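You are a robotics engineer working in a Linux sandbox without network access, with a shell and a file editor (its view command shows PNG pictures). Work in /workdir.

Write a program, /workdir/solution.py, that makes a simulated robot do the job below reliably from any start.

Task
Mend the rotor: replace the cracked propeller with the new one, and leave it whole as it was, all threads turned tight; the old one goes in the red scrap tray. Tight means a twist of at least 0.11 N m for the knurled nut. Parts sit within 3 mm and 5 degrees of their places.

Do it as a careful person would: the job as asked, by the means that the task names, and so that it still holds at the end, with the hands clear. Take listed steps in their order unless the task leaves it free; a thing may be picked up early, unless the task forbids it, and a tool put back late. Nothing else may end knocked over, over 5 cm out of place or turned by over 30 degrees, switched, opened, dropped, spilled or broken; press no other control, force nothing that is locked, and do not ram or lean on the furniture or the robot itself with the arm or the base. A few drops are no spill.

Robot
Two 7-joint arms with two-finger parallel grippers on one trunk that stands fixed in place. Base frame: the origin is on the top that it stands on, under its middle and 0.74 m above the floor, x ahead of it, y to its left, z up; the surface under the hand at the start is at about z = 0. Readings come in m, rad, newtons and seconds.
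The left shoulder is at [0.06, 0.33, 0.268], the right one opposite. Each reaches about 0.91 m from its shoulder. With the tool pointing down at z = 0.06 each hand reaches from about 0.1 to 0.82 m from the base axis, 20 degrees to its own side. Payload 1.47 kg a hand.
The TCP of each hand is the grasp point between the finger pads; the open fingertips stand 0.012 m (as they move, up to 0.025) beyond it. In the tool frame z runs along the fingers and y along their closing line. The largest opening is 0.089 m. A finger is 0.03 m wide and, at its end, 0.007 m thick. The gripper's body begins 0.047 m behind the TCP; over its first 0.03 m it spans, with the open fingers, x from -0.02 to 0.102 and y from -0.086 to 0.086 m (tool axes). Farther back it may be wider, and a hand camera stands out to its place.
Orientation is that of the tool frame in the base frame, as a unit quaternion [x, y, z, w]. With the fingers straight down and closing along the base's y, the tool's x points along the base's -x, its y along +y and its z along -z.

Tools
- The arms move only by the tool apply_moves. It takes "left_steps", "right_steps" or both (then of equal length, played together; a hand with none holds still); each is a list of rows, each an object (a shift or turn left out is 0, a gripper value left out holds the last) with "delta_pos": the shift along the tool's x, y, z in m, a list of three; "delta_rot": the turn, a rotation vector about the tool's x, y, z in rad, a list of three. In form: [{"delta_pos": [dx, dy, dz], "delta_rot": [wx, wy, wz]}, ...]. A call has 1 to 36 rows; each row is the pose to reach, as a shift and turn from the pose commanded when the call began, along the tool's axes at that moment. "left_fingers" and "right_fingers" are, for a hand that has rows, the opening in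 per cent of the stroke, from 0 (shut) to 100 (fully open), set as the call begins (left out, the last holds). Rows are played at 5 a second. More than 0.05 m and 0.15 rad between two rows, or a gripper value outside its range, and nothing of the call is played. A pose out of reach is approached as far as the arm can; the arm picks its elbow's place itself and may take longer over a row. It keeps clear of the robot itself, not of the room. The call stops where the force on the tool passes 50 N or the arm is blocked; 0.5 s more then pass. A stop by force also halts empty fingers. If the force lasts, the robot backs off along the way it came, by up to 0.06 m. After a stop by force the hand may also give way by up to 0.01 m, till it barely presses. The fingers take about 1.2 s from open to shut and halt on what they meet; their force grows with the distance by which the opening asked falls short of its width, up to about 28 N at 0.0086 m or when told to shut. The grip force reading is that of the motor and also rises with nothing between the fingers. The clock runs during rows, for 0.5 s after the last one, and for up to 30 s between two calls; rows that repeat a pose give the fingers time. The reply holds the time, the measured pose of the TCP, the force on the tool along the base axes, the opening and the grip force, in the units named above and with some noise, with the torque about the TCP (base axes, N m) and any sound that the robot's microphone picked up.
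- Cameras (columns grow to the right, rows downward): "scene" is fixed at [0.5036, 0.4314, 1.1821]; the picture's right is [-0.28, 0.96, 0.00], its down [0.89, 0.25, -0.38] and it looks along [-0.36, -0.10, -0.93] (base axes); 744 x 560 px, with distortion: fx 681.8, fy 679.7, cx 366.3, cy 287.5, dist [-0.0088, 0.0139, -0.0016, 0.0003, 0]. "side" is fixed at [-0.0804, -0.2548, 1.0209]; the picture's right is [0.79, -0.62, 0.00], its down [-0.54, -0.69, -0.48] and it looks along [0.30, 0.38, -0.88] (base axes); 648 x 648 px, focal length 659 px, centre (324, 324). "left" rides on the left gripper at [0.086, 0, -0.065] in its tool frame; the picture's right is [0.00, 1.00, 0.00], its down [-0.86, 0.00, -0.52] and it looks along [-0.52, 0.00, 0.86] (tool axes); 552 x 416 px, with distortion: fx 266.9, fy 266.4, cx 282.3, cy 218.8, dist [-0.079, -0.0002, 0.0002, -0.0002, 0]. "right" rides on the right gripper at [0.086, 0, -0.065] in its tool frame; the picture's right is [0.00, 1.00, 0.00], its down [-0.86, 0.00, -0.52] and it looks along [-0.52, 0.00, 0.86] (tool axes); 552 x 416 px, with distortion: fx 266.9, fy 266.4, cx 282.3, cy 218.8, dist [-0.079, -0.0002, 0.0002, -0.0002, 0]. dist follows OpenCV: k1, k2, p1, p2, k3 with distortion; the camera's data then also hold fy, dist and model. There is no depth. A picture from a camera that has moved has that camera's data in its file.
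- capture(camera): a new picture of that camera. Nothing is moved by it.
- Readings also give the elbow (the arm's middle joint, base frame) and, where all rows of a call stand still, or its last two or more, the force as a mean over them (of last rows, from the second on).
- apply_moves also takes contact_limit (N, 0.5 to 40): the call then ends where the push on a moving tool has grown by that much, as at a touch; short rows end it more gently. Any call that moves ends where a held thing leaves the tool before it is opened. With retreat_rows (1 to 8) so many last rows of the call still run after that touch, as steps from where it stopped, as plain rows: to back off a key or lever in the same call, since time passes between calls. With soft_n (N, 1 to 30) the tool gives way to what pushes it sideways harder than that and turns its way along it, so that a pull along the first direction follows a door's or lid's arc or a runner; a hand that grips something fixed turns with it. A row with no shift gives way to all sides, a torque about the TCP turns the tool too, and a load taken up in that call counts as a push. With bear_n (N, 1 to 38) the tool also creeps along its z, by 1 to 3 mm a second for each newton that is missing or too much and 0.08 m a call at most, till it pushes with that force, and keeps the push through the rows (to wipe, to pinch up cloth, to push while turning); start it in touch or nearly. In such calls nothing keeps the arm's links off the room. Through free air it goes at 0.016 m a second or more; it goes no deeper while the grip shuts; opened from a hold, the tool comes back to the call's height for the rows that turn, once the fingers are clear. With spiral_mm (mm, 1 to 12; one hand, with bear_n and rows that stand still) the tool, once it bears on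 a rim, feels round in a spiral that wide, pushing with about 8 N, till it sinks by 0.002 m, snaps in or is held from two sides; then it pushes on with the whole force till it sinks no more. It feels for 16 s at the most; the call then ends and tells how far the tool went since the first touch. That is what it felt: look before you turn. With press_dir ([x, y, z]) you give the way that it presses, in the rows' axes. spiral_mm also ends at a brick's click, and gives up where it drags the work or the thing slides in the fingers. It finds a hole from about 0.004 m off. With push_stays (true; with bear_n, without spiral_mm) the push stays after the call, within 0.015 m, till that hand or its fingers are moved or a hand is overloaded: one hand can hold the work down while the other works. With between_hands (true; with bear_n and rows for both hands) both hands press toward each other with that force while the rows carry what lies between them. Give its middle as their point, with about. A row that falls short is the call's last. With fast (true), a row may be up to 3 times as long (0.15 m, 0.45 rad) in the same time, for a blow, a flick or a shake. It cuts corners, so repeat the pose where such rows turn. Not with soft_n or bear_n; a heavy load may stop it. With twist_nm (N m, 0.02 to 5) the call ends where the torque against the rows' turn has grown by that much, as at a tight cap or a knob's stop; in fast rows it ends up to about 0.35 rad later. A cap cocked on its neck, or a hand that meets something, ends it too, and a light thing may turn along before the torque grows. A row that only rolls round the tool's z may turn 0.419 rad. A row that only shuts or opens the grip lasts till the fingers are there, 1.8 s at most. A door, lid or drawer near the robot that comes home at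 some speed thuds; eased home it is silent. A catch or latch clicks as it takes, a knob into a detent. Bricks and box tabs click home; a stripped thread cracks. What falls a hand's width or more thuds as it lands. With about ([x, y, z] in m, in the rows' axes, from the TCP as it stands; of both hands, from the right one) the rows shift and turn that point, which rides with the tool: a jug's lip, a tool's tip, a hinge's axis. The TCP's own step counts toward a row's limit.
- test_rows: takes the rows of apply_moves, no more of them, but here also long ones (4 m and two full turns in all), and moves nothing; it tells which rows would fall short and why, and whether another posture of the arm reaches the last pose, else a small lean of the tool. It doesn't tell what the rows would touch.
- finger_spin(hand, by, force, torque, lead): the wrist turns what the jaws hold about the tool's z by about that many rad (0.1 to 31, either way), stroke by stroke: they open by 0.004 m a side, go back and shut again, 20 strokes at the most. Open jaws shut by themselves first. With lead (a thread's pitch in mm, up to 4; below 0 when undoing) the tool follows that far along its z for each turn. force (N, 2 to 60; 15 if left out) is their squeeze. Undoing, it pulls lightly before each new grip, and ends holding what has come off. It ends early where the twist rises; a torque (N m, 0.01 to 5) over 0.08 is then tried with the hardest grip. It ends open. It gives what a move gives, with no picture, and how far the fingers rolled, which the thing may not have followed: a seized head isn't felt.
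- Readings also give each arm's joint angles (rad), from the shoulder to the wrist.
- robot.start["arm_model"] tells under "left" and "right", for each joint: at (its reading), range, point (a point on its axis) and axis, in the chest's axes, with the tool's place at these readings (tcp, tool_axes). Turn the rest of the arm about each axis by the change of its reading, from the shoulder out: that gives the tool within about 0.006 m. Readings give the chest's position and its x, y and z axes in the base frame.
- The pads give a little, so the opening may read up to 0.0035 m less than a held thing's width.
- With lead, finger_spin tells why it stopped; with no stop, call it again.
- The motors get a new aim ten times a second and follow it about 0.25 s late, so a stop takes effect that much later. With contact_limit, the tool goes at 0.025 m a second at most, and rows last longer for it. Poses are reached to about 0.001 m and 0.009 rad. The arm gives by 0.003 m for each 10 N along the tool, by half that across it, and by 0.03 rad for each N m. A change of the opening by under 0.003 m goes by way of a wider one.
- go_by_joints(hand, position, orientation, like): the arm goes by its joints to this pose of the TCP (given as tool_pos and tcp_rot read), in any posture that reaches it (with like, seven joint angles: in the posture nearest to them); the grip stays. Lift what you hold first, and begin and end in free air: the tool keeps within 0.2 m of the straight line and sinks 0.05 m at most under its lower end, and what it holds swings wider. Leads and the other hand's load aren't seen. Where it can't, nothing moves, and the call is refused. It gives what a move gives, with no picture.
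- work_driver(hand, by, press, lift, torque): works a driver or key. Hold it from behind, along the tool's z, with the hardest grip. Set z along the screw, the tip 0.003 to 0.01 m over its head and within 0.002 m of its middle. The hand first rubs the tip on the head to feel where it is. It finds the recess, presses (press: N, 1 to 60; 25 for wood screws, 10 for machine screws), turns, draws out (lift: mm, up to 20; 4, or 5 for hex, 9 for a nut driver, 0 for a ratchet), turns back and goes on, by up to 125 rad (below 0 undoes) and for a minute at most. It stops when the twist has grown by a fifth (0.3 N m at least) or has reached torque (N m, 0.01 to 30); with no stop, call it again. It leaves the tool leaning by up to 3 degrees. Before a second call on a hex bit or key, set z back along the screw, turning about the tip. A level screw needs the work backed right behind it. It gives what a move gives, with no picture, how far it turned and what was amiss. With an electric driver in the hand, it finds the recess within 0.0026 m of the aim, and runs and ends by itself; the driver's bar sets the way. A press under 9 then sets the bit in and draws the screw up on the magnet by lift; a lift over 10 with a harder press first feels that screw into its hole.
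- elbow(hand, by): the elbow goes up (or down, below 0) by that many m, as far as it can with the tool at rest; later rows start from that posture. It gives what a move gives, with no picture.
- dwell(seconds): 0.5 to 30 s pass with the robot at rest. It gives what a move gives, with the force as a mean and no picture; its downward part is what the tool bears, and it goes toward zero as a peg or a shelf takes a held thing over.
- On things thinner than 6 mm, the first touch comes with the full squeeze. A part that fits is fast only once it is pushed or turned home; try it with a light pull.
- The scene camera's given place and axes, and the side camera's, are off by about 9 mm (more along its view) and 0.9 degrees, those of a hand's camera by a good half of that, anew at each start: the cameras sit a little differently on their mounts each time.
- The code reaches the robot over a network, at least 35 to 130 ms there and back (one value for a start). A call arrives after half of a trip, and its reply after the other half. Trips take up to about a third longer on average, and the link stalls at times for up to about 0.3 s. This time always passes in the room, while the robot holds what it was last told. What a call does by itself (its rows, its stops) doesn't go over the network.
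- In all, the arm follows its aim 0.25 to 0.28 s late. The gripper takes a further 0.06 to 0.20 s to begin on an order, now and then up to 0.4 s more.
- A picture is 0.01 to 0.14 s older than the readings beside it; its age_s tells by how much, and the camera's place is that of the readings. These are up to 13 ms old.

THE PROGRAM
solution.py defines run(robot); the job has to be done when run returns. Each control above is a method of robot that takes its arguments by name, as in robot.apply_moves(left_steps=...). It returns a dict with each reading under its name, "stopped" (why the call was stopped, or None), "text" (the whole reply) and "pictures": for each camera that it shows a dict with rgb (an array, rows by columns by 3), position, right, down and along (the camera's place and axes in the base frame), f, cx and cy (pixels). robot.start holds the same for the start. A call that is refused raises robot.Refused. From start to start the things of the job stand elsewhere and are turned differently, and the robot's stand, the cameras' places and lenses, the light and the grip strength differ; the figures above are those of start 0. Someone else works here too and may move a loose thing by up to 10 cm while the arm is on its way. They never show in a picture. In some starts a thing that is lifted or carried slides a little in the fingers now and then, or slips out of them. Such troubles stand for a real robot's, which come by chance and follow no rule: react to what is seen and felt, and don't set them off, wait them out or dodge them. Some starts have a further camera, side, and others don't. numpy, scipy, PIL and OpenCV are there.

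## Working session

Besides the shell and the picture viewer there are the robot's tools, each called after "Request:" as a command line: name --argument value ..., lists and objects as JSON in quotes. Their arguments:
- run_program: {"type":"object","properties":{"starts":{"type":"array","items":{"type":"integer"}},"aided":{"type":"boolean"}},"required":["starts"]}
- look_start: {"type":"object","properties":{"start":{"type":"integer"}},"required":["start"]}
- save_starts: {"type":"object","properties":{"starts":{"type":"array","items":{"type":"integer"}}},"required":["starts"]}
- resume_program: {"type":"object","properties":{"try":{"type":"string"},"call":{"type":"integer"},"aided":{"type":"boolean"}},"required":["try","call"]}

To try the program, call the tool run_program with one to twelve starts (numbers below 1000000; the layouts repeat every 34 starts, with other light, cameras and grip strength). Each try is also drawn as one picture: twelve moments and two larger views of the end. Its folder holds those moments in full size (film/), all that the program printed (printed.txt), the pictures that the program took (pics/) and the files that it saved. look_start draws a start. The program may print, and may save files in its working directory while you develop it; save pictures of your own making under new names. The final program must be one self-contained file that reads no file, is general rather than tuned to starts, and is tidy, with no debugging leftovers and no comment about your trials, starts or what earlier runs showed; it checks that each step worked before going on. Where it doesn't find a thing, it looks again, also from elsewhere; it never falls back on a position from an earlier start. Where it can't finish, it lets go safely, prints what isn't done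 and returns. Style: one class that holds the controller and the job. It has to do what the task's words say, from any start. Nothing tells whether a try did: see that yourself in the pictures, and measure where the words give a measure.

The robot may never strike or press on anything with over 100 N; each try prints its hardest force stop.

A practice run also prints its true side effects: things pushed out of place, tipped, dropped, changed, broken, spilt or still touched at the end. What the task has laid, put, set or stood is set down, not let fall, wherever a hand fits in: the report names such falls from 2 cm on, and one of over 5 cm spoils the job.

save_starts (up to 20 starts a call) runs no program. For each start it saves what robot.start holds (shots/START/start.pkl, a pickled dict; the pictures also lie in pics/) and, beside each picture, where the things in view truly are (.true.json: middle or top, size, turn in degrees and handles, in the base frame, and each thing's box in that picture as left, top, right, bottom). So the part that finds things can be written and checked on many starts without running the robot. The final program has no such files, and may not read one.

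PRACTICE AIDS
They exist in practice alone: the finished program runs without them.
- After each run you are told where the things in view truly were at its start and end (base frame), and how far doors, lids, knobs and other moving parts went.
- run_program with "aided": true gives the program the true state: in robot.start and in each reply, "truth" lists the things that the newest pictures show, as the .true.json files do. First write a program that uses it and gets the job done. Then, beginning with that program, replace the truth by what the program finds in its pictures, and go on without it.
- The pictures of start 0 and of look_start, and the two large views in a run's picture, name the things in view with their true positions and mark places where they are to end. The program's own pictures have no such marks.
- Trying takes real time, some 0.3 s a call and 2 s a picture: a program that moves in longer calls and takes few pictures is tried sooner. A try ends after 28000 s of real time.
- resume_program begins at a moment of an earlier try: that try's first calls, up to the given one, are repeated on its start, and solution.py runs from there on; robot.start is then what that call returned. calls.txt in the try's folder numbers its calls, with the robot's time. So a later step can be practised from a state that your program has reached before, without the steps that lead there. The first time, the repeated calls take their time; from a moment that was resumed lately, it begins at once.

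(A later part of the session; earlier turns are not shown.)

```bash
cd /workdir; cat src/a_head.py src/b_vision.py
```

```text
"""Replace the cracked propeller of a rotor and lay the old one in the scrap tray.

A place is (x, y, yaw) in the base frame. The hands always point straight down, so a pose
is (x, y, z, heading), the heading being the way from the TCP to the hand's camera.
"""
from itertools import permutations, product
from types import SimpleNamespace as Record

import cv2
import numpy as np
from scipy.optimize import least_squares
from scipy.spatial.transform import Rotation

# grip: TCP height over the part's underside; span: its width between the fingers;
# gape: the opening that goes round it; turn: heading less yaw (None for a round part);
# seat: height of its underside on the rotor; waist: height of its outline's middle.
PROPELLER = Record(length=0.34, width=0.028, height=0.013, colour='slim', waist=0.007,
                   grip=0.0267, span=0.026, gape=0.044, turn=0.0, seat=0.042)
PLATE = Record(length=0.064, width=0.024, height=0.008, colour='blue', waist=0.004,
               grip=0.0217, span=0.064, gape=0.08, turn=np.pi / 2, seat=0.055)
NUT = Record(length=0.022, width=0.022, height=0.019, colour='slim', waist=0.011,
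             grip=0.033, span=0.022, gape=0.04, turn=None, seat=0.0635)
SPINNER = Record(length=0.074, width=0.074, height=0.055, colour='yellow', waist=0.016,
                 grip=0.066, span=0.024, gape=0.054, turn=None, seat=0.064)
TRAY = Record(length=0.37, width=0.1, height=0.03, colour='red', waist=0.015,
              turn=0.0, floor=0.004, wall=0.004)
NEW, OLD, NUTS = 'new propeller', 'cracked propeller', ('first nut', 'second nut')
PARTS = {NEW: PROPELLER, OLD: PROPELLER, 'plate': PLATE, NUTS[0]: NUT, NUTS[1]: NUT,
         'spinner': SPINNER, 'tray': TRAY}

STUD_OFFSET, STUD_TOP, PIN_TOP = 0.022, 0.0703, 0.0745
CABLE = (0.29, 0.036, 0.045)                             # length, width, height, across the blades
ROTOR_SHAPE = ((0.12, 0.12, 0.02), (0.34, 0.036, 0.056), (0.07, 0.05, 0.09))
NUT_GRIP = 0.102                                         # TCP height that clears the centre pin
NUT_GAPE = 0.0303                                        # opening that clears the other nut
TIGHT = 0.16                                             # N m, well over the 0.11 asked for

MAST = np.zeros(2)                                       # where the trunk stands on the bench
STROKE = 0.089                                           # widest opening
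LOW, HIGH, TALL = 0.17, 0.32, 0.27                       # travel heights; height of clutter
MAP_MIDDLE, MAP_REACH, MAP_CELL = np.array([0.3, 0.0]), 1.0, 0.005
PARKED = (0.5, -0.6, -1.6, 1.5, 0.0, 1.3, 0.0)           # joints: leaning away behind the bench
UPRIGHT = (0.5, -0.2, 0.0, 2.9, 0.0, 2.9, 0.0)           # joints: straight up over its own base
TRIES = 8


def unit(angle):
    return np.stack([np.cos(angle), np.sin(angle)], axis=-1)


def bearing(vector):
    return np.arctan2(vector[..., 1], vector[..., 0])


def wrap(angle, period=2 * np.pi):
    return (angle + period / 2) % period - period / 2


def distance(a, b):
    return np.linalg.norm(np.asarray(a)[..., :2] - np.asarray(b)[..., :2], axis=-1)


def shifted(place, along, across=0.0):
    """The place moved along and across its own yaw."""
    return np.array([*(place[:2] + along * unit(place[2]) + across * unit(place[2] + np.pi / 2)),
                     place[2]])


def within(points, place, length, width):
    """Which points lie in the rectangle at the place."""
    offset = points - place[:2]
    return ((np.abs(offset @ unit(place[2])) <= length / 2)
            & (np.abs(offset @ unit(place[2] + np.pi / 2)) <= width / 2))


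def grid(middle, reach, cell):
    """Points of a square grid, indexed by x and then by y."""
    steps = np.arange(-round(reach / cell), round(reach / cell) + 1) * cell
    return np.stack(np.meshgrid(middle[0] + steps, middle[1] + steps, indexing='ij'), axis=-1)


def disc(radius, cell):
    return (distance(grid((0, 0), radius, cell), (0, 0)) <= radius + cell / 4).astype(np.uint8)


def pointing_down(heading):
    cos, sin = unit(heading)
    return np.array([[cos, sin, 0], [sin, -cos, 0], [0, 0, -1.0]])


class RotorRepair:
    """Sees, moves one arm at a time and does the job."""

    def __init__(self, robot):
        self.robot = robot
        self.state = robot.start
        self.base = {hand: np.array(robot.start['arm_model'][hand]['point'][0][:2])
                     for hand in ('left', 'right')}
        self.aim = {hand: self.measured(hand) for hand in self.base}    # commanded TCP frames
        self.trust = dict.fromkeys(self.base, 10)        # how many readings each aim is worth
        self.mount = {}                                  # corrections of the hand cameras
        self.home = {}                                   # joints to come back to from a rest
        self.hand = self.fitter = self.helper = self.inner = None
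        self.rotor = None                                # its place; the yaw runs along the studs
        self.front = None                                # heading from the robot across the blades
        self.places = {}                                 # what lies on the bench, by name
        self.mounted = {OLD, 'plate', *NUTS, 'spinner'}  # what sits on the rotor
        self.rotor_grips = {}                            # the pose in which each part came off
        self.hub_offset = 0.0                            # how far off its middle a hub is gripped
        self.load = None                                 # name of what the hand holds
        self.lift = 0.0                                  # TCP height over the load's underside
        self.cells = grid(MAP_MIDDLE, MAP_REACH, MAP_CELL)
        self.empty = {z: np.zeros(self.cells.shape[:2], bool) for z in (0.0, 0.06, 0.12)}

    # Pictures

    def look(self, camera=None):
        camera = camera or self.hand
        view = self.develop(camera, self.robot.capture(camera=camera)['pictures'][camera])
        self.chart(view)
        return view

    @staticmethod
    def develop(camera, picture):
        """Split a picture into colour layers, taking the blue bench as the reference colour."""
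        red, green, blue = cv2.split(np.log(cv2.GaussianBlur(
            picture['rgb'].astype(np.float32), (0, 0), 0.7) + 6))
        cool, lime, light = blue - red, green - (red + blue) / 2, (red + green + blue) / 3
        samples = np.stack([cool, lime, light], axis=-1)[::3, ::3][light[::3, ::3] > np.log(50)]
        bench = [np.percentile(samples[:, 0], 88)]
        for _ in range(5):
            bench = np.median(samples[np.abs(samples[:, 0] - bench[0]) < 0.1], axis=0)
        cool, lime, light = cool - bench[0], lime - bench[1], light - bench[2]
        layers = {'light': light,
                  'solid': np.clip(np.abs(cool) / 0.14 - 0.5, 0, 1),
                  'yellow': (cool < -1.1) & (lime > -0.2 * cool),
                  'red': (cool < -0.75) & (lime < 0.2 * cool),
                  'blue': cool > 0.4}
        ground = (np.abs(cool) < 0.12) & (np.abs(lime) < 0.06) & (light > -0.9) | layers['red']
        ground = cv2.morphologyEx(ground.astype(np.uint8), cv2.MORPH_OPEN, np.ones((3, 3)))
        _, patches, sizes, _ = cv2.connectedComponentsWithStats(ground)
        layers['ground'] = ground & (sizes[patches, cv2.CC_STAT_AREA] > 1500)
        return Record(camera=camera, position=np.array(picture['position']),
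                      axes=np.array([picture['right'], picture['down'], picture['along']]),
                      focal=np.array([picture['f'], picture.get('fy', picture['f'])]),
                      centre=np.array([picture['cx'], picture['cy']]),
                      lens=picture.get('dist', np.zeros(5)),
                      layers={name: layer.astype(np.float32) for name, layer in layers.items()})

    def project(self, view, points, z, mount=None):
        """Pixels of the points (x, y) at height z; what is out of sight lands off the picture."""
        mount = self.mount.get(view.camera, np.zeros(6)) if mount is None else mount
        points = np.concatenate([points, np.full_like(points[..., :1], z)], axis=-1)
        rays = ((points - view.position) @ view.axes.T - mount[:3]) \
            @ Rotation.from_rotvec(mount[3:]).as_matrix()
        x, y = np.moveaxis(rays[..., :2] / np.maximum(rays[..., 2:], 1e-3), -1, 0)
        k1, k2, p1, p2, k3 = view.lens
        square = x * x + y * y
        gain = 1 + square * (k1 + square * (k2 + square * k3))
        bent = np.stack([x * gain + 2 * p1 * x * y + p2 * (square + 2 * x * x),
                         y * gain + 2 * p2 * x * y + p1 * (square + 2 * y * y)], axis=-1)
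        return np.where(square[..., None] < 2.6, bent * view.focal + view.centre, -99)

    def from_above(self, view, layer, points, z, unseen=0.0):
        """A layer as it looks on a grid of points at height z."""
        pixels = self.project(view, points, z).astype(np.float32)
        return cv2.remap(view.layers[layer], pixels, None, cv2.INTER_LINEAR, borderValue=unseen)

    def spot(self, view, name, middle, reach):
        """A score of up to 1 for the likeliest place of a thing on the bench, and that place."""
        part = PARTS[name]
        cell = min(part.width / 6, 0.005)
        points = grid(middle, reach + part.length / 2, cell)
        solid, yellow, red, blue = (self.from_above(view, layer, points, part.waist, layer == 'solid')
                                    for layer in ('solid', 'yellow', 'red', 'blue'))
        slim = cv2.morphologyEx(solid, cv2.MORPH_TOPHAT, disc(0.025, cell)) * (1 - yellow) * (1 - blue)
        for other in NUTS:
            if part is NUT and other != name and other in self.places:
                slim *= distance(points, self.places[other]) > 0.02
        layers = cv2.merge([{'slim': slim, 'yellow': yellow, 'red': red, 'blue': blue}[part.colour],
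                            red if part is TRAY else solid, red])
        boxes = [(round((part.width + more) / cell) | 1, round((part.length + more) / cell) | 1)
                 for more in (-0.3 * part.width, 0.016, 0.044)]
        areas, half = np.prod(boxes, axis=1), len(points) // 2
        best = (0.0, None)
        for yaw in [0.0] if part.turn is None else np.arange(0, np.pi, 0.017 / part.length):
            turned = cv2.warpAffine(layers, cv2.getRotationMatrix2D((half, half), -np.degrees(yaw), 1),
                                    points.shape[:2])
            body, gap, rim = (cv2.boxFilter(turned, -1, box, normalize=False) for box in boxes)
            score = body[..., 0] / areas[0] - 0.7 * (rim - gap)[..., 1] / (areas[2] - areas[1])
            if part is PROPELLER:
                score *= (body[..., 2] > 0.05 * areas[0]) == (name == OLD)
            peak = np.unravel_index(np.argmax(score), score.shape)
            if score[peak] > best[0]:
                best = (float(score[peak]),
                        shifted(np.array([*middle[:2], yaw]), *(cell * (np.array(peak) - half))))
        return best

    def outline(self, view, part, guess, floor):
        """The exact place of a coloured part near the guess, if all of it shows."""
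        cell = min(part.length / 160, 0.001)
        points = grid(guess, part.length / 2 + 0.04, cell)
        mask = self.from_above(view, part.colour, points, floor + part.waist) > 0.5
        mask = (mask & within(points, guess, part.length + 0.07, part.width + 0.05)).astype(np.uint8)
        cv2.fillPoly(mask, cv2.findContours(mask, cv2.RETR_EXTERNAL, cv2.CHAIN_APPROX_SIMPLE)[0], 1)
        mask = cv2.morphologyEx(mask, cv2.MORPH_OPEN, disc(0.022 if part is SPINNER else 0.003, cell))
        if part is TRAY:                                 # its ends alone: a load hides the middle
            mask[within(points, guess, part.length / 2, 1)] = 0
        if not mask.any():
            return None
        inside = points[mask > 0]
        middle, sides, angle = cv2.minAreaRect((inside - guess[:2]).astype(np.float32))
        if not (0.9 * part.length < max(sides) < 1.1 * part.length + 0.025
                and 0.8 * part.width < min(sides) < 1.1 * part.width + 0.03):
            return None
        if part.turn is None:
            return np.array([*inside.mean(axis=0), guess[2]])
        yaw = np.radians(angle) + (sides[0] < sides[1]) * np.pi / 2
        return np.array([*(guess[:2] + middle), guess[2] + wrap(yaw - guess[2], np.pi)])

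    def holes(self, view, middle, reach, z):
        """Small dark holes in a face at height z, as (depth of shade, point), darkest first."""
        cell = 0.0004
        points = grid(middle, reach + 0.01, cell)
        light = cv2.GaussianBlur(self.from_above(view, 'light', points, z), (0, 0), 0.0008 / cell)
        ring = disc(0.008, cell) & (distance(grid((0, 0), 0.008, cell), (0, 0)) > 0.007)
        shade = (cv2.erode(light, ring) - light) * (distance(points, middle) < reach + 0.004)
        found = []
        while shade.max() > 0.15 and len(found) < 12:
            peak = np.unravel_index(np.argmax(shade), shade.shape)
            near = distance(points, points[peak]) < 0.007
            found.append((float(shade[peak]), points[near & (shade > 0.4 * shade[peak])].mean(axis=0)))
            shade[near] = 0
        return found

    def hole_pair(self, view, guess, z, slack):
        """The two holes a stud spacing apart that lie near the guess, in order along its yaw."""
        holes = self.holes(view, guess, STUD_OFFSET + slack, z)
        pairs = [(min(a[0], b[0]), np.array([a[1], b[1]])) for a, b in permutations(holes, 2)
                 if abs(distance(a[1], b[1]) - 2 * STUD_OFFSET) < 0.007
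                 and abs(wrap(bearing(b[1] - a[1]) - guess[2])) < 0.25]
        return max(pairs, key=lambda pair: pair[0])[1] if pairs else None

    def measure(self, view, name, guess, floor=0.0, slack=0.02):
        """The exact place of a part whose underside is at that floor, or None."""
        part = PARTS[name]
        if part is PROPELLER:
            pair = self.hole_pair(view, guess, floor + part.height, slack)
            if pair is None:
                return None
            return np.array([*pair.mean(axis=0), guess[2] + wrap(bearing(pair[1] - pair[0]) - guess[2])])
        if part is NUT:
            holes = self.holes(view, guess, slack, floor + part.height)
            return np.array([*holes[0][1], guess[2]]) if holes and holes[0][0] > 0.3 else None
        return self.outline(view, part, guess, floor)

    def spot_rotor(self, view):
        """The rotor by its yellow spinner and the red bands on the cracked blades, and a score."""
        z = SPINNER.seat + SPINNER.waist
        dome, cell = disc(SPINNER.length / 2 - 0.003, MAP_CELL), 0.002
        yellow = self.from_above(view, 'yellow', self.cells, z)
        score = cv2.filter2D(yellow, -1, dome / dome.sum()) - cv2.blur(yellow, (41, 41))
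        peak = np.unravel_index(np.argmax(score), score.shape)
        points = grid(self.cells[peak], 0.09, cell)
        bands = points[(self.from_above(view, 'red', points, PROPELLER.seat + 0.008) > 0.5)
                       & (distance(points, self.cells[peak]) < 0.085)]
        if len(bands) < 20:
            return 0.0, None
        spread = np.exp(2j * bearing(bands - self.cells[peak])).mean()
        return float(score[peak]), np.array([*self.cells[peak], np.angle(spread) / 2])

    def calibrate(self, find, guess, z, offsets, heights, noise):
        """Fit the hand camera's mount and a thing's place to its marks as seen from several poses.

        The marks lie at height z, at the offsets along the thing's yaw; find(view) gives them.
        """
        heading, sightings = self.pose()[3], []
        for height, turn in zip(heights, (-0.9, 0.9, 0.0, -1.0, 1.0)):
            poses = [np.array([*guess[:2], height, heading + turn * share]) for share in (1, 0.6, 0.3)]
            pose = next((pose for pose in poses if self.clearance(pose) > 0 and self.possible([pose])), None)
            if pose is not None:
                self.move(pose, hold=2)
                view = self.look()
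                marks = find(view)
                if marks is not None:
                    sightings.append((view, self.project(view, marks, z)))
        if len(sightings) < 3:
            raise RuntimeError('too few clear views to check the hand camera by')

        def misses(values):
            marks = np.array([shifted(values[6:], offset)[:2] for offset in offsets])
            return np.ravel([(self.project(view, marks, z, values[:6]) - seen) / noise
                             for view, seen in sightings])

        fit = least_squares(lambda values: np.concatenate(
            [misses(values), values[:3] / 0.004, values[3:6] / 0.008, values[8:] - guess[2]]),
            np.concatenate([np.zeros(6), guess]), x_scale=0.01)
        if np.abs(misses(fit.x)).max() > 6:
            raise RuntimeError('the views of the hand camera disagree')
        self.mount[self.hand] = fit.x[:6]
        return fit.x[6:]
```

```bash
cd /workdir; cat src/c_motion.py src/harness.py
```

```text
    # Room on the bench

    def chart(self, view):
        """Note as empty the space through which the view shows the bench or the tray."""
        for z, empty in self.empty.items():
            empty |= self.from_above(view, 'ground', self.cells, z) > 0.5

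    def heights(self, without):
        """A map of the heights of all things but one; space never seen empty counts as tall."""
        unknown = ~np.all(list(self.empty.values()), axis=0)
        clutter = cv2.morphologyEx(unknown.astype(np.uint8), cv2.MORPH_OPEN, disc(0.03, MAP_CELL))
        heights = TALL * clutter * (self.cells[..., 0] > 0.16) * (distance(self.cells, self.rotor) > 0.12)
        boxes = [(self.rotor, *box) for box in ROTOR_SHAPE] + [(self.cable(), *CABLE)]
        if 'spinner' in self.mounted:
            boxes.append((self.rotor, SPINNER.length, SPINNER.width, SPINNER.seat + SPINNER.height))
        boxes += [(place, PARTS[name].length, PARTS[name].width, PARTS[name].height)
                  for name, place in self.places.items() if name != without]
        if NEW in self.places and without != NEW:
            boxes.append((self.drawn_out(self.places[NEW]), PROPELLER.length, PROPELLER.width, PROPELLER.height))
        for place, length, width, height in boxes:
            heights = np.maximum(heights, height * within(self.cells, place, length, width))
        for column in (MAST, *self.base.values()):
            heights[distance(self.cells, column) < 0.055] = 1.0
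        return heights

    def cable(self):
        return self.rotor + [0, 0, np.pi / 2]

    def drawn_out(self, place):
        """A propeller's place, moved lengthwise till it no longer lies under the rotor's cable."""
        blades = np.linspace(-0.5, 0.5, 35)[:, None] * PROPELLER.length * unit(place[2])
        places = (shifted(place, 0.01 * step) for step in sorted(range(-20, 21), key=abs))
        return next((moved for moved in places
                     if not within(moved[:2] + blades, self.cable(), CABLE[0] + 0.03, CABLE[1] + 0.02).any()), place)

    @staticmethod
    def room(taken, poses, discs):
        """The least distance from discs (x, y, radius in the hand's axes) to the taken cells."""
        free = cv2.distanceTransform((~taken).astype(np.uint8), cv2.DIST_L2, 5) * MAP_CELL
        ahead, aside = unit(poses[..., 3]), unit(poses[..., 3] + np.pi / 2)
        gaps = []
        for x, y, radius in discs:
            cell = (poses[..., :2] + x * ahead + y * aside - MAP_MIDDLE + MAP_REACH) / MAP_CELL
            cell = np.clip(np.rint(cell).astype(int), 0, len(free) - 1)
            gaps.append(free[cell[..., 0], cell[..., 1]] - radius)
        return np.min(gaps, axis=0)

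    @staticmethod
    def footprint(part):
        """Discs that cover a gripped part."""
        reach = (part.length - part.width) / 2
        return [(*(along * unit(part.turn or 0.0)), part.width / 2 + 0.002)
                for along in np.linspace(-reach, reach, 1 + int(reach / 0.01))]

    def clearance(self, poses, name=None):
        """The free distance round the hand, with a part in it, at poses of one height."""
        name = name or self.load
        part, heights, z = PARTS.get(name), self.heights(name), poses[..., 2].min()
        side = (part.gape if part else self.opening()) / 2
        levels = [(-0.025, [(0, side + 0.004, 0.016), (0, -side - 0.004, 0.016)]),
                  (0.005, [(0, side + 0.015, 0.018), (0, -side - 0.015, 0.018)]),
                  (0.047, [(0, 0, 0.045), (0, 0.058, 0.028), (0, -0.058, 0.028), (0.085, 0, 0.028)])]
        if part:
            levels.append((-part.grip, self.footprint(part)))
        return np.min([self.room(heights > max(z + bottom - 0.006, 0), poses, discs)
                       for bottom, discs in levels], axis=0)

    def reach_margin(self, hand, points):
        """How far points lie inside the hand's working ring and clear of the robot's columns.

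        The arm farther from the rotor stands by the end of the bench, where a wall may be.
        It works stretched out, so that its elbow never swings back behind its shoulder.
        """
        base = self.base[hand]
        arm = np.asarray(points)[..., :2] - base
        reach = np.linalg.norm(arm, axis=-1)
        margins = [reach - (0.2 if hand == self.inner else 0.35), 0.78 - reach]
        for column in (MAST, *(self.base[other] for other in self.base if other != hand)):
            share = np.clip(arm @ (column - base) / (reach ** 2 + 1e-9), 0, 1)
            margins.append(distance(base + share[..., None] * arm, column) - 0.11)
        return np.min(margins, axis=0)

    def free_places(self, name, hands):
        """Places where a part can be set down and picked up again by the hands, best first."""
        part = PARTS[name]
        points = self.cells[::4, ::4].reshape(-1, 2)
        points = points[np.all([self.reach_margin(hand, points) > 0.025 for hand in hands], axis=0)
                        & (distance(points, self.rotor) < 0.55)]
        headings = self.front + np.arange(24) * np.pi / 12
        poses = np.array([[(*point, part.grip, heading) for heading in headings] for point in points])
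        taken = (self.heights(name) > 0) | ~self.empty[0.0]
        gap = np.minimum(self.room(taken, poses, self.footprint(part)) - 0.02, self.clearance(poses, name))
        score = np.full(gap.shape, 0.028)
        for hand in hands:
            roll = wrap(poses[..., 3] - bearing(poses[..., :2] - self.base[hand]))
            usable = np.where(np.abs(roll) < 2.5, gap, -1)
            if part.turn is not None:
                usable = np.maximum(usable, np.roll(usable, 12, axis=1))
            score = np.minimum(score, usable)
        score = np.where(score > 0, 20 * score - distance(poses, self.rotor)
                         - 0.02 * np.abs(wrap(headings - self.front)), -np.inf)
        places = []
        while len(places) < 5 and np.isfinite(score.max()):
            pose = poses[np.unravel_index(np.argmax(score), score.shape)]
            places.append(np.array([*pose[:2], pose[3] - (part.turn or 0.0)]))
            score[distance(poses, pose) < 0.035] = -np.inf
        if not places:
            raise RuntimeError(f'there is no room on the bench for the {name}')
        return places

    # The working arm

    def measured(self, hand):
        return (np.array(self.state[f'{hand}_tool_pos']),
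                Rotation.from_quat(self.state[f'{hand}_tcp_rot']).as_matrix())

    def tcp(self):
        return np.array(self.state[f'{self.hand}_tool_pos'])

    def opening(self):
        return self.state[f'{self.hand}_opening']

    def pose_at(self, point, z, heading):
        """A pose whose heading is unwound to within the wrist's range."""
        azimuth = bearing(np.asarray(point)[:2] - self.base[self.hand])
        return np.array([*point[:2], z, azimuth + wrap(heading - azimuth)])

    def pose(self, z=None, heading=None):
        """The commanded pose, or that pose at another height or heading."""
        position, axes = self.aim[self.hand]
        pose = self.pose_at(position, position[2] if z is None else z, bearing(axes[:, 0]))
        return pose if heading is None else np.array([*pose[:3], heading])

    def rows(self, poses):
        position, axes = self.aim[self.hand]
        return [{'delta_pos': (axes.T @ (pose[:3] - position)).tolist(),
                 'delta_rot': Rotation.from_matrix(axes.T @ pointing_down(pose[3])).as_rotvec().tolist()}
                for pose in poses]

    @staticmethod
    def line(start, end, step, turn):
        """Evenly spaced poses after the start, up to the end."""
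        count = np.ceil(max(1, np.linalg.norm(end[:3] - start[:3]) / step, abs(end[3] - start[3]) / turn))
        return list(np.linspace(start, end, int(count) + 1)[1:])

    def possible(self, corners):
        """Whether the arm can pass through the poses one after the other."""
        corners = [self.pose(), *corners]
        if any(abs(pose[3] - bearing(pose[:2] - self.base[self.hand])) > 2.9 for pose in corners[1:]):
            return False
        poses = [pose for leg in zip(corners, corners[1:]) for pose in self.line(*leg, 0.3, 1.2)]
        return 'every row is in reach' in self.robot.test_rows(**{f'{self.hand}_steps': self.rows(poses)})['text']

    def play(self, poses, opening=None, **options):
        """Play poses as one call; tell whether it ran to its end. Raises if the load is lost."""
        hand = self.hand
        if opening is not None:
            options[f'{hand}_fingers'] = min(100.0, 100 * opening / STROKE)
        self.state = self.robot.apply_moves(**{f'{hand}_steps': self.rows(poses)}, **options)
        ended = not self.state['stopped'] and 'out of reach' not in self.state['text']
        if ended and 'bear_n' not in options:
            self.aim[hand] = (poses[-1][:3].copy(), pointing_down(poses[-1][3]))
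        else:
            self.aim[hand] = self.measured(hand)
            self.trust[hand] = 0 if 'bear_n' in options else 2
        if self.load and self.opening() < PARTS[self.load].span - 0.007:
            name, self.load = self.load, None
            if name not in self.mounted:
                self.places[name] = np.array([*self.tcp()[:2], self.pose()[3] - (PARTS[name].turn or 0.0)])
            raise RuntimeError(f'the {name} slipped out of the fingers')
        return ended

    def move(self, pose, hold=0, **options):
        """Go straight to a pose through free air.

        Readings scatter round the commanded pose, which no reply tells, so after a touch
        it is estimated anew as their running mean.
        """
        poses = self.line(self.pose(), pose, 0.03 if self.load else 0.04, 0.14) + [pose] * hold
        for first in range(0, len(poses), 20):
            if not self.play(poses[first:first + 20], **options):
                raise RuntimeError('the arm was stopped on its way')
        hand = self.hand
        if hold or self.trust[hand] == 0:
            self.trust[hand] = min(self.trust[hand] + 1, 10)
            share, (position, axes), (seen, seen_axes) = 1 / self.trust[hand], self.aim[hand], self.measured(hand)
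            tilt = Rotation.from_matrix(axes.T @ seen_axes).as_rotvec()
            self.aim[hand] = (position + share * (seen - position),
                              axes @ Rotation.from_rotvec(share * tilt).as_matrix())

    def roll(self, pose, wait=0, **options):
        """Turn quickly about the hand's own axis to a pose; tell whether it got there."""
        start = self.pose()
        return self.play([start] * (1 + wait) + self.line(start, pose, 0.01, 0.39), **options)

    def fingers(self, opening):
        self.play([self.pose()] * 5, opening)

    def feel(self, z, force):
        """Go slowly straight up or down to a height; tell whether a touch ended that."""
        return not self.play(self.line(self.pose(), self.pose(z), 0.0015, 1)[:36], contact_limit=force)

    def rise(self, z=LOW):
        if self.pose()[2] < z - 0.002:
            self.move(self.pose(z))

    def routes(self, goal):
        """A few ways to a pose, as lists of corner poses, the shortest and freest first."""
        start = self.pose()
        vias = self.cells[::12, ::12].reshape(-1, 2)
        vias = [(start[:2] + goal[:2]) / 2, *vias[self.reach_margin(self.hand, vias) > 0]]
        first, last, lowest = start[3], goal[3], max(start[2], goal[2])
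        turns = ((first + last) / 2,) * 2, (first, first), (last, last), (first, last)
        ranked = []
        for z in sorted({lowest, max(lowest, HIGH)}):
            corners = np.array([[(*start[:2], z, first), (*via, z, arrive), (*via, z, leave), (*goal[:2], z, last)]
                                for via, (arrive, leave) in product(vias, turns)])
            legs = np.diff(corners, axis=1)
            poses = corners[:, :-1, None] + legs[:, :, None] * np.linspace(0, 1, 15)[:, None]
            roll = np.abs(poses[..., 3] - bearing(poses[..., :2] - self.base[self.hand]))
            margin = self.reach_margin(self.hand, poses) - 0.3 * max(min(z, HIGH) - LOW, 0) * (self.hand != self.inner)
            lack = (np.maximum(0.035 - self.clearance(poses), 0) + np.maximum(-margin, 0)
                    + np.maximum(roll - 2.85, 0))
            lengths = np.linalg.norm(legs * [1, 1, 1, 0.15], axis=-1)
            costs = (lengths * (1 + ((lack / 0.005) ** 2).mean(axis=-1))).sum(axis=-1) + 5 * (z - lowest)
            for _ in range(3):
                best = np.argmin(costs)
                ranked.append((costs[best], list(corners[best])))
                costs[distance(corners[:, 1], corners[best, 1]) < 0.05] = np.inf
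        return [corners for _, corners in sorted(ranked, key=lambda route: route[0])]

    def approach(self, poses):
        """Travel to just over the first of the poses that the arm can take, and give that pose."""
        self.rise()
        for pose in poses:
            over = np.array([*pose[:2], max(pose[2], LOW), pose[3]])
            close = np.linalg.norm((over - self.pose()) * [1, 1, 1, 0.15]) < 0.03
            for corners in [[]] if close else self.routes(over):
                if self.possible([*corners, over, pose]):
                    self.follow([*corners, over])
                    return pose
        raise RuntimeError(f'the {self.hand} arm cannot get to where it is needed')

    def follow(self, corners):
        """Go through corner poses, pausing only where the way really bends."""
        for corner, after in zip(corners, corners[1:]):
            here = self.pose()
            legs = [np.linalg.norm((a - b) * [1, 1, 1, 0.15])
                    for a, b in ((here, corner), (corner, after), (here, after))]
            if legs[0] + legs[1] - legs[2] > 1e-4:
                self.move(corner)
        self.move(corners[-1], hold=2)

    def go_by_joints(self, joints):
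        model = self.robot.start['arm_model'][self.hand]
        turn, shift = np.eye(3), np.zeros(3)
        for angle, zero, point, axis in zip(joints, model['at'], model['point'], model['axis']):
            pivot, step = turn @ point + shift, Rotation.from_rotvec(turn @ axis * (angle - zero)).as_matrix()
            turn, shift = step @ turn, step @ (shift - pivot) + pivot
        chest = np.array(self.robot.start['chest axes']).T
        position = chest @ (turn @ model['tcp'] + shift) + self.robot.start['chest position']
        axes = chest @ turn @ np.array(model['tool_axes']).T
        self.state = self.robot.go_by_joints(
            hand=self.hand, position=position.tolist(), like=list(joints),
            orientation=Rotation.from_matrix(axes).as_quat().tolist())
        if self.state['stopped']:
            self.aim[self.hand] = self.measured(self.hand)
            raise RuntimeError(f'the {self.hand} arm was stopped on its way')
        self.aim[self.hand] = (position, axes)

    def rest(self):
        """Put the working arm out of the other's way."""
        hand = self.hand
        if hand == self.fitter:
            azimuth = 0.25 if hand == 'right' else -0.25
            point = self.base[hand] + 0.48 * unit(azimuth)
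            self.approach([self.pose_at(point, 0.4, azimuth + turn) for turn in (0, 1.5, -1.5)])
        else:
            pose, joints = self.home[hand]
            self.approach([pose])
            self.go_by_joints(PARKED if hand == self.inner else UPRIGHT)

    def use(self, hand):
        if hand != self.hand:
            self.rest()
            self.hand = hand
            if hand == self.helper:
                self.go_by_joints(self.home[hand][1])



# ---- development harness (not part of the final program)
import json as _json, time as _time, traceback as _tb, pickle as _pickle
np.set_printoptions(precision=4, suppress=True, linewidth=250)
_LOG = open('log.txt', 'w', buffering=1)
def _log(*a): print(*a, file=_LOG)
def _f(v):
    if isinstance(v, np.ndarray): return np.array2string(v, threshold=12).replace('\n', '') if v.size <= 12 else f'<{v.shape}>'
    if isinstance(v, float): return f'{v:.4f}'
    if isinstance(v, (list, tuple)): return '[' + ','.join(_f(x) for x in v[:6]) + ']'
    if isinstance(v, Record): return getattr(v, 'camera', None) or getattr(v, 'colour', '')
    if callable(v): return getattr(v, '__name__', 'fn')
    if isinstance(v, dict): return str(list(v))
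    return str(v)
class _Proxy:
    def __init__(s, r):
        s._r = r; s.start = r.start; s.Refused = r.Refused; s.n = 0; s.truth = r.start.get('truth', []); s.t = 0
    def __getattr__(s, name):
        fn = getattr(s._r, name)
        def call(**kw):
            s.n += 1
            try: r = fn(**kw)
            except s.Refused as e:
                _log(f'#{s.n} {name} REFUSED {e}'); raise
            h = kw.get('hand') or ('left' if 'left_steps' in kw else 'right')
            ex = [l[:260] for l in r['text'].split('\n') if not l.startswith(('left_', 'right_', 'chest', 't:', 'hardest', 'stops so'))]
            o = {k: v for k, v in kw.items() if not k.endswith('steps') and k not in ('hand', 'orientation', 'like')}
            if name == 'capture':
                s.truth = r.get('truth', [])
                _log(f'#{s.n} capture {kw["camera"]}')
                if s.truth: _log('   T', _json.dumps([[t['name'], t.get('centre') or t.get('top'), t.get('yaw'), t.get('tilt')] for t in s.truth if t['name'] not in ('rotor leaflet', 'notepad')]))
            elif name == 'test_rows':
                if 'every row is in reach' not in r['text']: _log(f'#{s.n} test_rows', ex[:2])
            else:
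                s.t = r['t']; R = Rotation.from_quat(r[h + '_tcp_rot']).as_matrix()
                _log(f'#{s.n} t={r["t"]:.0f} {name[:5]} {h[0]} n={len(kw.get(h + "_steps", []))}', o or '', r[h + '_tool_pos'], f'psi {np.degrees(bearing(R[:, 0])):.1f}', 'F', r[h + '_wrist_force'], 'Mz', r[h + '_moment'][2], 'op', r[h + '_opening'], ex or '')
            return r
        return call
def _trace(cls, names):
    for name in names:
        def make(fn, name):
            def wrapped(self, *a, **k):
                if name in _ENTER: _log(f'>> {name}', *[_f(x) for x in a])
                try: r = fn(self, *a, **k)
                except Exception as e:
                    if not getattr(e, 'told', 0):
                        e.told = 1; _log(f'!! {name}: {type(e).__name__} {e}')
                    raise
                if name not in _ENTER: _log(f'   = {name}', *[_f(x) for x in a], '->', _f(r))
                if name == 'calibrate': _log('   mount', self.mount[self.hand] * 1000)
                if name == 'in_hand': _log('   offset', _f((r[:2] - self.tcp()[:2]) @ pointing_down(self.pose()[3])[:2, :2] * 1000), 'lift', _f(self.lift))
                return r
            return wrapped
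        if hasattr(cls, name): setattr(cls, name, make(getattr(cls, name), name))
_ENTER = 'survey gauge_rotor make_room take_off gauge_studs scrap fit screw_on pick_up park use search unscrew lift_off start_thread draw_out grasp lower tighten upright inspect'.split()
_trace(RotorRepair, _ENTER + 'measure spot spot_rotor calibrate in_hand free_places reach_nut hole_pair'.split())
_persist = RotorRepair.persist
def _saving(self, step, *a):
    r = _persist(self, step, *a)
    d = {k: v for k, v in self.__dict__.items() if k not in ('robot', 'cells', 'state')}
    d['start'] = {k: v for k, v in self.robot.start.items() if k != 'pictures'}; d['cams'] = list(self.robot.start['pictures'])
    d['empty'] = {z: np.packbits(e) for z, e in self.empty.items()}
    self.robot.k = getattr(self.robot, '__dict__').get('k', 0) + 1
    _pickle.dump(d, open(f'state{self.robot.k:02d}_{self.robot.n}.pkl', 'wb'))
    if self.robot.k >= STOP_AFTER: raise SystemError('stop')
    return r
RotorRepair.persist = _saving
STOP_AFTER = 99
def run(robot):
    p = _Proxy(robot); t = _time.time(); c = _time.process_time()
    try: RotorRepair(p).run()
    except SystemError: pass
    except Exception: print(_tb.format_exc()[-700:]); _log(_tb.format_exc())
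    print(f'calls {p.n} sim {p.t:.0f} real {_time.time() - t:.0f} cpu {_time.process_time() - c:.0f}')
```

```bash
cd /workdir; cat src/d_job.py
```

```text
    # Finding things

    def fixed_views(self):
        return [self.look(camera) for camera in self.robot.start['pictures'] if camera not in self.base]

    def look_round(self):
        """Turn the raised hand on the spot and look to four sides."""
        azimuth = bearing(self.tcp() - [*self.base[self.hand], 0])
        views = []
        for turn in np.copysign(1, self.pose()[3] - azimuth) * np.array([2.35, 0.8, -0.8, -2.35]):
            if self.possible([self.pose(heading=azimuth + turn)]):
                self.move(self.pose(heading=azimuth + turn), hold=2)
                views.append(self.look())
        return views

    def survey(self):
        """Find the rotor, share out the work, clear the helper away and find the other things."""
        views = [self.develop(*shot) for shot in self.robot.start['pictures'].items()]
        for view in views:
            self.chart(view)
        for self.hand, z in (('left', 0.42), ('right', 0.33)):
            self.rise(z)
            self.home[self.hand] = (self.pose(), self.state[f'{self.hand}_joint angles'])
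        for self.hand in ('right', 'left'):
            views += self.look_round() + self.fixed_views()
            score, self.rotor = max((self.spot_rotor(view) for view in views), key=lambda found: found[0])
            if score > 0.6:
                break
        else:
            raise RuntimeError('the rotor is not in sight')
        self.inner = min(self.base, key=lambda hand: distance(self.rotor, self.base[hand]))
        right_fits = self.reach_margin('right', self.rotor) > -0.025
        self.fitter, self.helper = ('right', 'left') if right_fits else ('left', 'right')
        self.face_rotor()
        self.hand = self.helper
        self.use(self.fitter)
        views += self.fixed_views()
        for name in (NEW, 'tray'):
            found = [(*self.spot(view, name, self.rotor, 0.6), view.camera in self.base) for view in views]
            score, place, _ = max(found, key=lambda entry: entry[0] + 0.04 * entry[2])
            if score > 0.6:
                self.places[name] = place
            else:
                self.search(name)

    def face_rotor(self):
        across = self.rotor[2] + np.pi / 2
        outward = bearing(self.rotor[:2] - self.base[self.inner])
        self.front = outward + wrap(across - outward, np.pi)

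    def views_round(self, place):
        """Views of a place and of the bench beside it, one by one, from different sides."""
        yield from self.fixed_views()
        for along, turn in product((0, -0.22, 0.22), (0, 1.5, -1.5)):
            point = place[:2] + along * unit(self.front + np.pi / 2)
            away = point - self.base[self.hand]
            point = self.base[self.hand] + unit(bearing(away)) * np.clip(np.linalg.norm(away), 0.4, 0.7)
            try:
                self.approach([self.pose_at(point, HIGH, self.front + turn)])
            except RuntimeError:
                continue
            yield self.look()

    def search(self, name):
        """Find a thing that is not where it was."""
        last, best = self.places.get(name, self.rotor), (0.45, None)
        for view in self.views_round(last):
            best = max(best, self.spot(view, name, last, 0.4 if name in self.places else 0.6),
                       key=lambda found: found[0])
            if best[0] > 0.7:
                break
        if best[1] is None:
            raise RuntimeError(f'the {name} is not in sight')
        self.places[name] = best[1]

    def see_below(self, name):
        """Look for a thing under the hand and note its place; search if it is not there."""
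        view, last = self.look(), self.places[name]
        place = self.measure(view, name, last)
        if place is None:
            score, rough = self.spot(view, name, last, 0.13)
            if score < 0.4:
                self.search(name)
                raise RuntimeError(f'the {name} was not where it had been')
            rough[2] = last[2] if PARTS[name].turn is None else last[2] + wrap(rough[2] - last[2], np.pi)
            place = self.measure(view, name, rough)
            if place is None:
                self.places[name] = rough
                raise RuntimeError(f'the {name} did not show clearly')
        self.places[name] = place
        return place

    def gauge_rotor(self):
        """Check the fitter's camera on the spinner, which also tells just where that is."""
        self.fingers(SPINNER.gape)
        self.approach([self.pose_at(self.rotor, HIGH, self.front + turn) for turn in (0, 0.5, -0.5)])
        score, place = self.spot_rotor(self.look())
        if score < 0.6:
            raise RuntimeError('the rotor does not show under the hand')
        self.rotor = place
        self.face_rotor()
        self.move(self.pose_at(place, HIGH, self.front))

        def find(view):
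            dome = self.outline(view, SPINNER, place, SPINNER.seat)
            return None if dome is None else dome[None, :2]

        self.rotor = self.calibrate(find, place, SPINNER.seat + SPINNER.waist, [0], (0.24, 0.24, 0.17, 0.17, 0.17), 1.0)

    def gauge_pair(self, place, z):
        """Check the hand's camera on two holes a stud spacing apart, and give their place."""
        return self.calibrate(lambda view: self.hole_pair(view, place, z, 0.02), place, z, [-STUD_OFFSET, STUD_OFFSET],
                              z + np.array([0.09, 0.09, 0.05, 0.05, 0.05]), 0.4)

    def gauge_studs(self):
        self.fingers(SPINNER.gape)
        self.approach([self.pose_at(self.rotor, LOW, self.front)])
        self.rotor = self.gauge_pair(self.rotor, NUT.seat + NUT.height)
        self.face_rotor()

    # Handling parts on the bench

    def grips(self, name, place, floor=0.0):
        """Poses that hold a part at a place, the freest first."""
        part = PARTS[name]
        turns = (np.array([0, 1, -1, 2, -2, 3, -3, 4, -4]) * np.pi / 6 if part.turn is None
                 else part.turn + np.array([0, np.pi]))
        offset = self.hub_offset if part is PROPELLER and self.hand == self.fitter else 0.0
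        poses = np.array([self.pose_at(place[:2] - offset * unit(heading), floor + part.grip, heading)
                          for heading in place[2] + turns])
        cost = -np.minimum(self.clearance(poses, name), 0.015)
        if part.turn is not None:
            cost += 0.001 * np.abs(poses[:, 3] - self.pose()[3])
        return poses[np.argsort(cost, kind='stable')]

    def over(self, place, name, height):
        """The pose nearest in heading to the present one that holds a part at a place."""
        part, heading = PARTS[name], self.pose()[3]
        if part.turn is not None:
            heading += wrap(place[2] + part.turn - heading, np.pi)
        offset = self.hub_offset if part is PROPELLER and self.hand == self.fitter else 0.0
        return np.array([*(place[:2] - offset * unit(heading)), height, heading])

    def grasp(self, name, pose, floor):
        """Go straight down to the pose and shut the fingers on the part."""
        part = PARTS[name]
        self.move(pose + [0, 0, 0.004, 0], contact_limit=5)
        self.feel(pose[2], 4)
        self.fingers(0)
        if abs(self.opening() - part.span + 0.001) > 0.004:
            self.fingers(part.gape)
            raise RuntimeError(f'the fingers did not shut on the {name}')
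        self.load, self.lift = name, self.tcp()[2] - floor

    def release(self):
        part, self.load = PARTS[self.load], None
        self.fingers(part.gape)

    def pick_up(self, name):
        if self.load == name:
            return
        part = PARTS[name]
        self.rise()
        self.fingers(part.gape)
        for _ in range(3):
            pose = self.approach(self.grips(name, self.places[name]))
            place = self.see_below(name)
            if np.linalg.norm((self.over(place, name, pose[2]) - pose) * [1, 1, 1, 0.1]) < 0.02:
                break
        else:
            raise RuntimeError(f'the {name} does not stay in one place')
        if self.hand not in self.mount and part is PROPELLER:
            place = self.places[name] = self.gauge_pair(place, part.height)
            self.move(self.pose(heading=pose[3]))
        self.move(self.over(place, name, part.height + 0.055), hold=2, contact_limit=5)
        if distance(self.see_below(name), place) > 0.012:
            raise RuntimeError(f'the {name} has moved')
        self.move(self.over(self.places[name], name, part.height + 0.055), hold=2)
        self.grasp(name, self.pose(part.grip), 0.0)
        if part is PROPELLER:
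            self.draw_out(self.places[name])
        self.rise()

    def draw_out(self, place):
        """Slide a gripped propeller lengthwise from under the rotor's cable, if it lies there."""
        shift = self.drawn_out(place)[:2] - place[:2]
        if shift.any():
            self.move(self.pose() + [0, 0, 0.003, 0])
            self.move(self.pose() + [*shift, 0, 0], contact_limit=5)

    def lower(self, floor, slack=0.004):
        """Lower the load till it touches, which has to be at that floor."""
        z = floor + self.lift
        try:
            self.move(self.pose(z + 0.008), contact_limit=4)
        except RuntimeError:
            self.rise(self.pose()[2] + 0.02)
            raise
        if not self.feel(z - 0.012, 3) or abs(self.tcp()[2] - z) > slack:
            self.rise(z + 0.03)
            raise RuntimeError(f'the {self.load} did not come to rest at the right height')

    def park(self, hands):
        """Set the load down on the open bench, within reach of the hands."""
        name = self.load
        places = self.free_places(name, hands)
        pose = self.approach([pose for place in places for pose in self.grips(name, place)[:2]])
        place = np.array([*pose[:2], pose[3] - (PARTS[name].turn or 0.0)])
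        try:
            self.lower(0.0, 0.008)
        except RuntimeError:
            self.empty[0.0][distance(self.cells, place) < 0.03] = False
            raise
        self.release()
        self.places[name] = place
        self.move(self.pose(PARTS[name].height + 0.055), hold=2)
        self.see_below(name)
        self.rise()

    def take(self, name, hand):
        """Get a part from the bench into a hand; the other brings it nearer if need be."""
        if self.load == name and self.hand == hand:
            return
        if self.reach_margin(hand, self.places[name]) < 0:
            self.use(self.helper if hand == self.fitter else self.fitter)
            self.pick_up(name)
            self.park(self.base)
        self.use(hand)
        self.pick_up(name)

    # Work on the rotor

    def stud(self, name):
        return shifted(self.rotor, STUD_OFFSET * (2 * NUTS.index(name) - 1))[:2]

    def lift_off(self, name):
        """Grip the spinner, the plate or the propeller and draw it straight up off the rotor."""
        part = PARTS[name]
        self.rise()
        self.fingers(part.gape)
        headings = [self.front + np.pi / 2, self.front - np.pi / 2] if part is PROPELLER else [self.front]
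        offsets = (0.0, 0.006, 0.011, -0.006, -0.011) if part is PROPELLER else (0.0,)
        pose = self.approach([self.pose_at(self.rotor[:2] - offset * unit(heading), part.seat + part.grip, heading)
                              for offset, heading in product(offsets, headings)])
        if part is PROPELLER:
            self.hub_offset = float((self.rotor[:2] - pose[:2]) @ unit(pose[3]))
        self.rotor_grips[NEW if name == OLD else name] = pose
        self.grasp(name, pose, part.seat)
        if self.feel(pose[2] + (0.014 if part is SPINNER else 0.036), 25):
            self.feel(pose[2], 3)
            self.release()
            raise RuntimeError(f'the {name} does not come off')
        self.mounted.remove(name)

    def reach_nut(self, name):
        """Hover over a stud; give the least and the greatest heading that the hand has room for."""
        stud = self.stud(name)
        pose = self.approach([self.pose_at(stud, NUT_GRIP, self.front)])
        limits = []
        for side in (-1, 1):
            turns = (turn for turn in np.arange(1.5, 0.2, -0.15)
                     if self.possible([pose, pose + [0, 0, 0, side * (turn + 0.1)]]))
            limits.append(pose[3] + side * next(turns, 0.0))
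        if limits[1] - limits[0] < 0.8:
            raise RuntimeError(f'there is no room to turn the {name}')
        return limits

    def spin(self, by, force, torque):
        """Turn a nut with the wrist's own strokes; tell whether the twist rose to that torque."""
        self.state = self.robot.finger_spin(hand=self.hand, by=by, force=force, torque=torque, lead=np.sign(by))
        self.aim[self.hand], self.trust[self.hand] = self.measured(self.hand), 0
        return 'rose to the torque' in self.state['text']

    def grip_nut(self, name):
        self.play([self.pose()] * 4, 0)
        if abs(self.opening() - NUT.span + 0.001) > 0.003:
            self.fingers(NUT.gape)
            raise RuntimeError(f'the fingers did not shut on the {name}')

    def nut_is_fast(self):
        """Try the gripped nut with a light pull."""
        return self.feel(self.pose()[2] + 0.006, 5)

    def unscrew(self, name):
        self.rise()
        self.fingers(NUT_GAPE)
        least, most = self.reach_nut(name)
        start = np.array([*self.stud(name), NUT_GRIP, least])
        self.move(start + [0, 0, 0.03, 0], hold=2)
        self.move(start, contact_limit=5)
        turned = 0.0
        while turned < 10 * 2 * np.pi:
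            self.grip_nut(name)
            self.roll(self.pose(heading=most))
            turned += most - least
            if turned > 4.5 * 2 * np.pi and not self.nut_is_fast():
                self.load, self.lift = name, self.tcp()[2] - 0.006 - STUD_TOP
                self.mounted.remove(name)
                return
            stuck = abs(self.state[f'{self.hand}_moment'][2]) > 0.1
            self.roll(start, wait=3, opening=NUT_GAPE)
            if stuck and turned < 2 * np.pi:
                self.spin(-1.0, 60, 0.5)
                self.fingers(NUT_GAPE)
                self.move(start, hold=2)
        raise RuntimeError(f'the {name} does not come off')

    def in_hand(self):
        """The place of the load as the hand's camera shows it."""
        part, pose, tcp = PARTS[self.load], self.pose(), self.tcp()
        guess = np.array([*tcp[:2], pose[3] - (part.turn or 0.0)])
        if part is SPINNER:
            return guess
        place = self.measure(self.look(), self.load, guess, tcp[2] - self.lift)
        if place is None:
            name = self.load
            self.park([self.hand])
            raise RuntimeError(f'the {name} did not sit well in the fingers')
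        return place

    def line_up(self, target, top):
        """Hold the load just over a top, in line with the target."""
        self.move(self.pose(top + 0.008 + self.lift), hold=2, contact_limit=4)
        place = self.in_hand()
        turn = 0.0 if PARTS[self.load] is not PROPELLER else 0.0
        self.move(np.array([*(self.tcp()[:2] + target[:2] - place[:2]), self.pose()[2], self.pose()[3] + turn]), hold=2)

    def fit(self, name):
        """Put the propeller, the plate or the spinner on the rotor and push it home."""
        part = PARTS[name]
        self.take(name, self.fitter)
        self.approach([self.rotor_grips[name]])
        self.line_up(self.rotor, NUT.seat + NUT.height if part is SPINNER else PIN_TOP)
        home = part.seat + self.lift
        self.feel(home - 0.003, 4)
        self.play([self.pose()] * 5, bear_n=10, spiral_mm=4)
        if abs(self.tcp()[2] - home) > 0.0025:
            self.rise()
            raise RuntimeError(f'the {name} did not go home')
        self.release()
        self.mounted.add(name)
        del self.places[name]
        self.move(self.pose(self.pose()[2] + 0.05))
        self.look()

    def start_thread(self, name, least, most):
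        self.move(self.pose(heading=most))
        self.line_up(self.stud(name), STUD_TOP)
        if not self.feel(STUD_TOP + self.lift - 0.005, 2.5):
            self.rise()
            raise RuntimeError(f'the {name} missed its stud')
        self.roll(self.pose(heading=least), bear_n=3)
        if not self.nut_is_fast():
            self.rise()
            raise RuntimeError(f'the {name} did not take the thread')
        self.load = None
        self.mounted.add(name)
        del self.places[name]
        self.fingers(NUT_GAPE)

    def screw_on(self, name):
        if name not in self.mounted:
            self.take(name, self.fitter)
            least, most = self.reach_nut(name)
            self.start_thread(name, least, most)
        else:
            self.rise()
            self.fingers(NUT_GAPE)
            least, most = self.reach_nut(name)
        start = np.array([*self.stud(name), NUT_GRIP, most])
        self.move(self.pose(max(self.pose()[2], 0.106)), hold=2)
        self.move(np.array([*start[:2], *self.pose()[2:]]), hold=2)
        for _ in range(int(9 * 2 * np.pi / (most - least))):
            self.roll(start, wait=3, opening=NUT_GAPE)
            self.grip_nut(name)
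            if not self.roll(self.pose(heading=least), twist_nm=0.08):
                break
        self.roll(start, wait=3, opening=NUT_GAPE)
        if not any(self.spin(min(1.5, most - least), 30, TIGHT) for _ in range(1)):
            raise RuntimeError(f'the {name} does not get tight')
        self.rise()
        self.look()

    # The job

    def take_off(self, name):
        if name in self.mounted:
            (self.unscrew if name in NUTS else self.lift_off)(name)
            self.rise()
        else:
            self.pick_up(name)
        if name != OLD:
            self.park([self.fitter])
        elif self.reach_margin(self.fitter, self.places['tray']) < 0:
            self.park(self.base)

    def make_room(self):
        """Keep a place free where the old propeller can go from one hand to the other."""
        if self.reach_margin(self.fitter, self.places['tray']) < 0:
            self.places[OLD] = self.free_places(OLD, self.base)[0]

    def scrap(self):
        """Lay the old propeller in the tray, which is looked at crosswise so that both ends show."""
        reaches = self.reach_margin(self.fitter, self.places['tray']) >= 0
        self.take(OLD, self.fitter if reaches else self.helper)
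        tray = self.places['tray']
        poses = np.array([self.pose_at(tray[:2] + back * unit(heading), LOW, heading)
                          for back, heading in product((0, 0.05, 0.1), tray[2] + np.array([0.5, -0.5]) * np.pi)])
        self.approach(poses[np.argsort(-np.minimum(self.clearance(poses), 0.03), kind='stable')])
        tray = self.see_below('tray')
        self.approach(self.grips(OLD, tray, TRAY.floor))
        self.line_up(tray, TRAY.height)
        self.lower(TRAY.floor)
        self.release()
        self.places[OLD] = tray
        self.move(self.pose(0.08), hold=2)
        place = self.measure(self.look(), OLD, tray, TRAY.floor)
        tips = None if place is None else np.array([shifted(place, side * PROPELLER.length / 2)[:2] for side in (-1, 1)])
        if tips is None or not within(tips, tray, TRAY.length, TRAY.width).all():
            raise RuntimeError('the old propeller does not lie in the tray')
        self.rise()

    def persist(self, step, *arguments):
        """Do a step, starting it over after each setback."""
        for _ in range(TRIES - 1):
            try:
                return step(*arguments)
            except (RuntimeError, self.robot.Refused) as setback:
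                print(f'Trying again: {setback}.')
        return step(*arguments)

    def steps(self):
        return [('find the rotor, the new propeller and the tray', self.survey),
                ('measure the rotor', self.gauge_rotor),
                ('make room on the bench', self.make_room),
                ('take off the spinner', self.take_off, 'spinner'),
                ('measure the studs', self.gauge_studs),
                *((f'take off the {name}', self.take_off, name) for name in (*NUTS, 'plate', OLD)),
                ('scrap the cracked propeller', self.scrap),
                *((f'fit the {name}', self.fit, name) for name in (NEW, 'plate')),
                *((f'tighten the {name}', self.screw_on, name) for name in NUTS),
                ('fit the spinner', self.fit, 'spinner')]

    def let_go(self):
        if self.load:
            self.park([self.hand])
        self.rise(0.24)

    def run(self):
        steps = self.steps()
        try:
            while steps:
                self.persist(*steps[0][1:])
                steps.pop(0)
        except (RuntimeError, self.robot.Refused) as failure:
            print(f'Stopped: {failure}. Not done: {"; ".join(step[0] for step in steps)}.')
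        else:
            print('The rotor is mended and the cracked propeller lies in the scrap tray.')
        self.let_go()


def run(robot):
    RotorRepair(robot).run()
```

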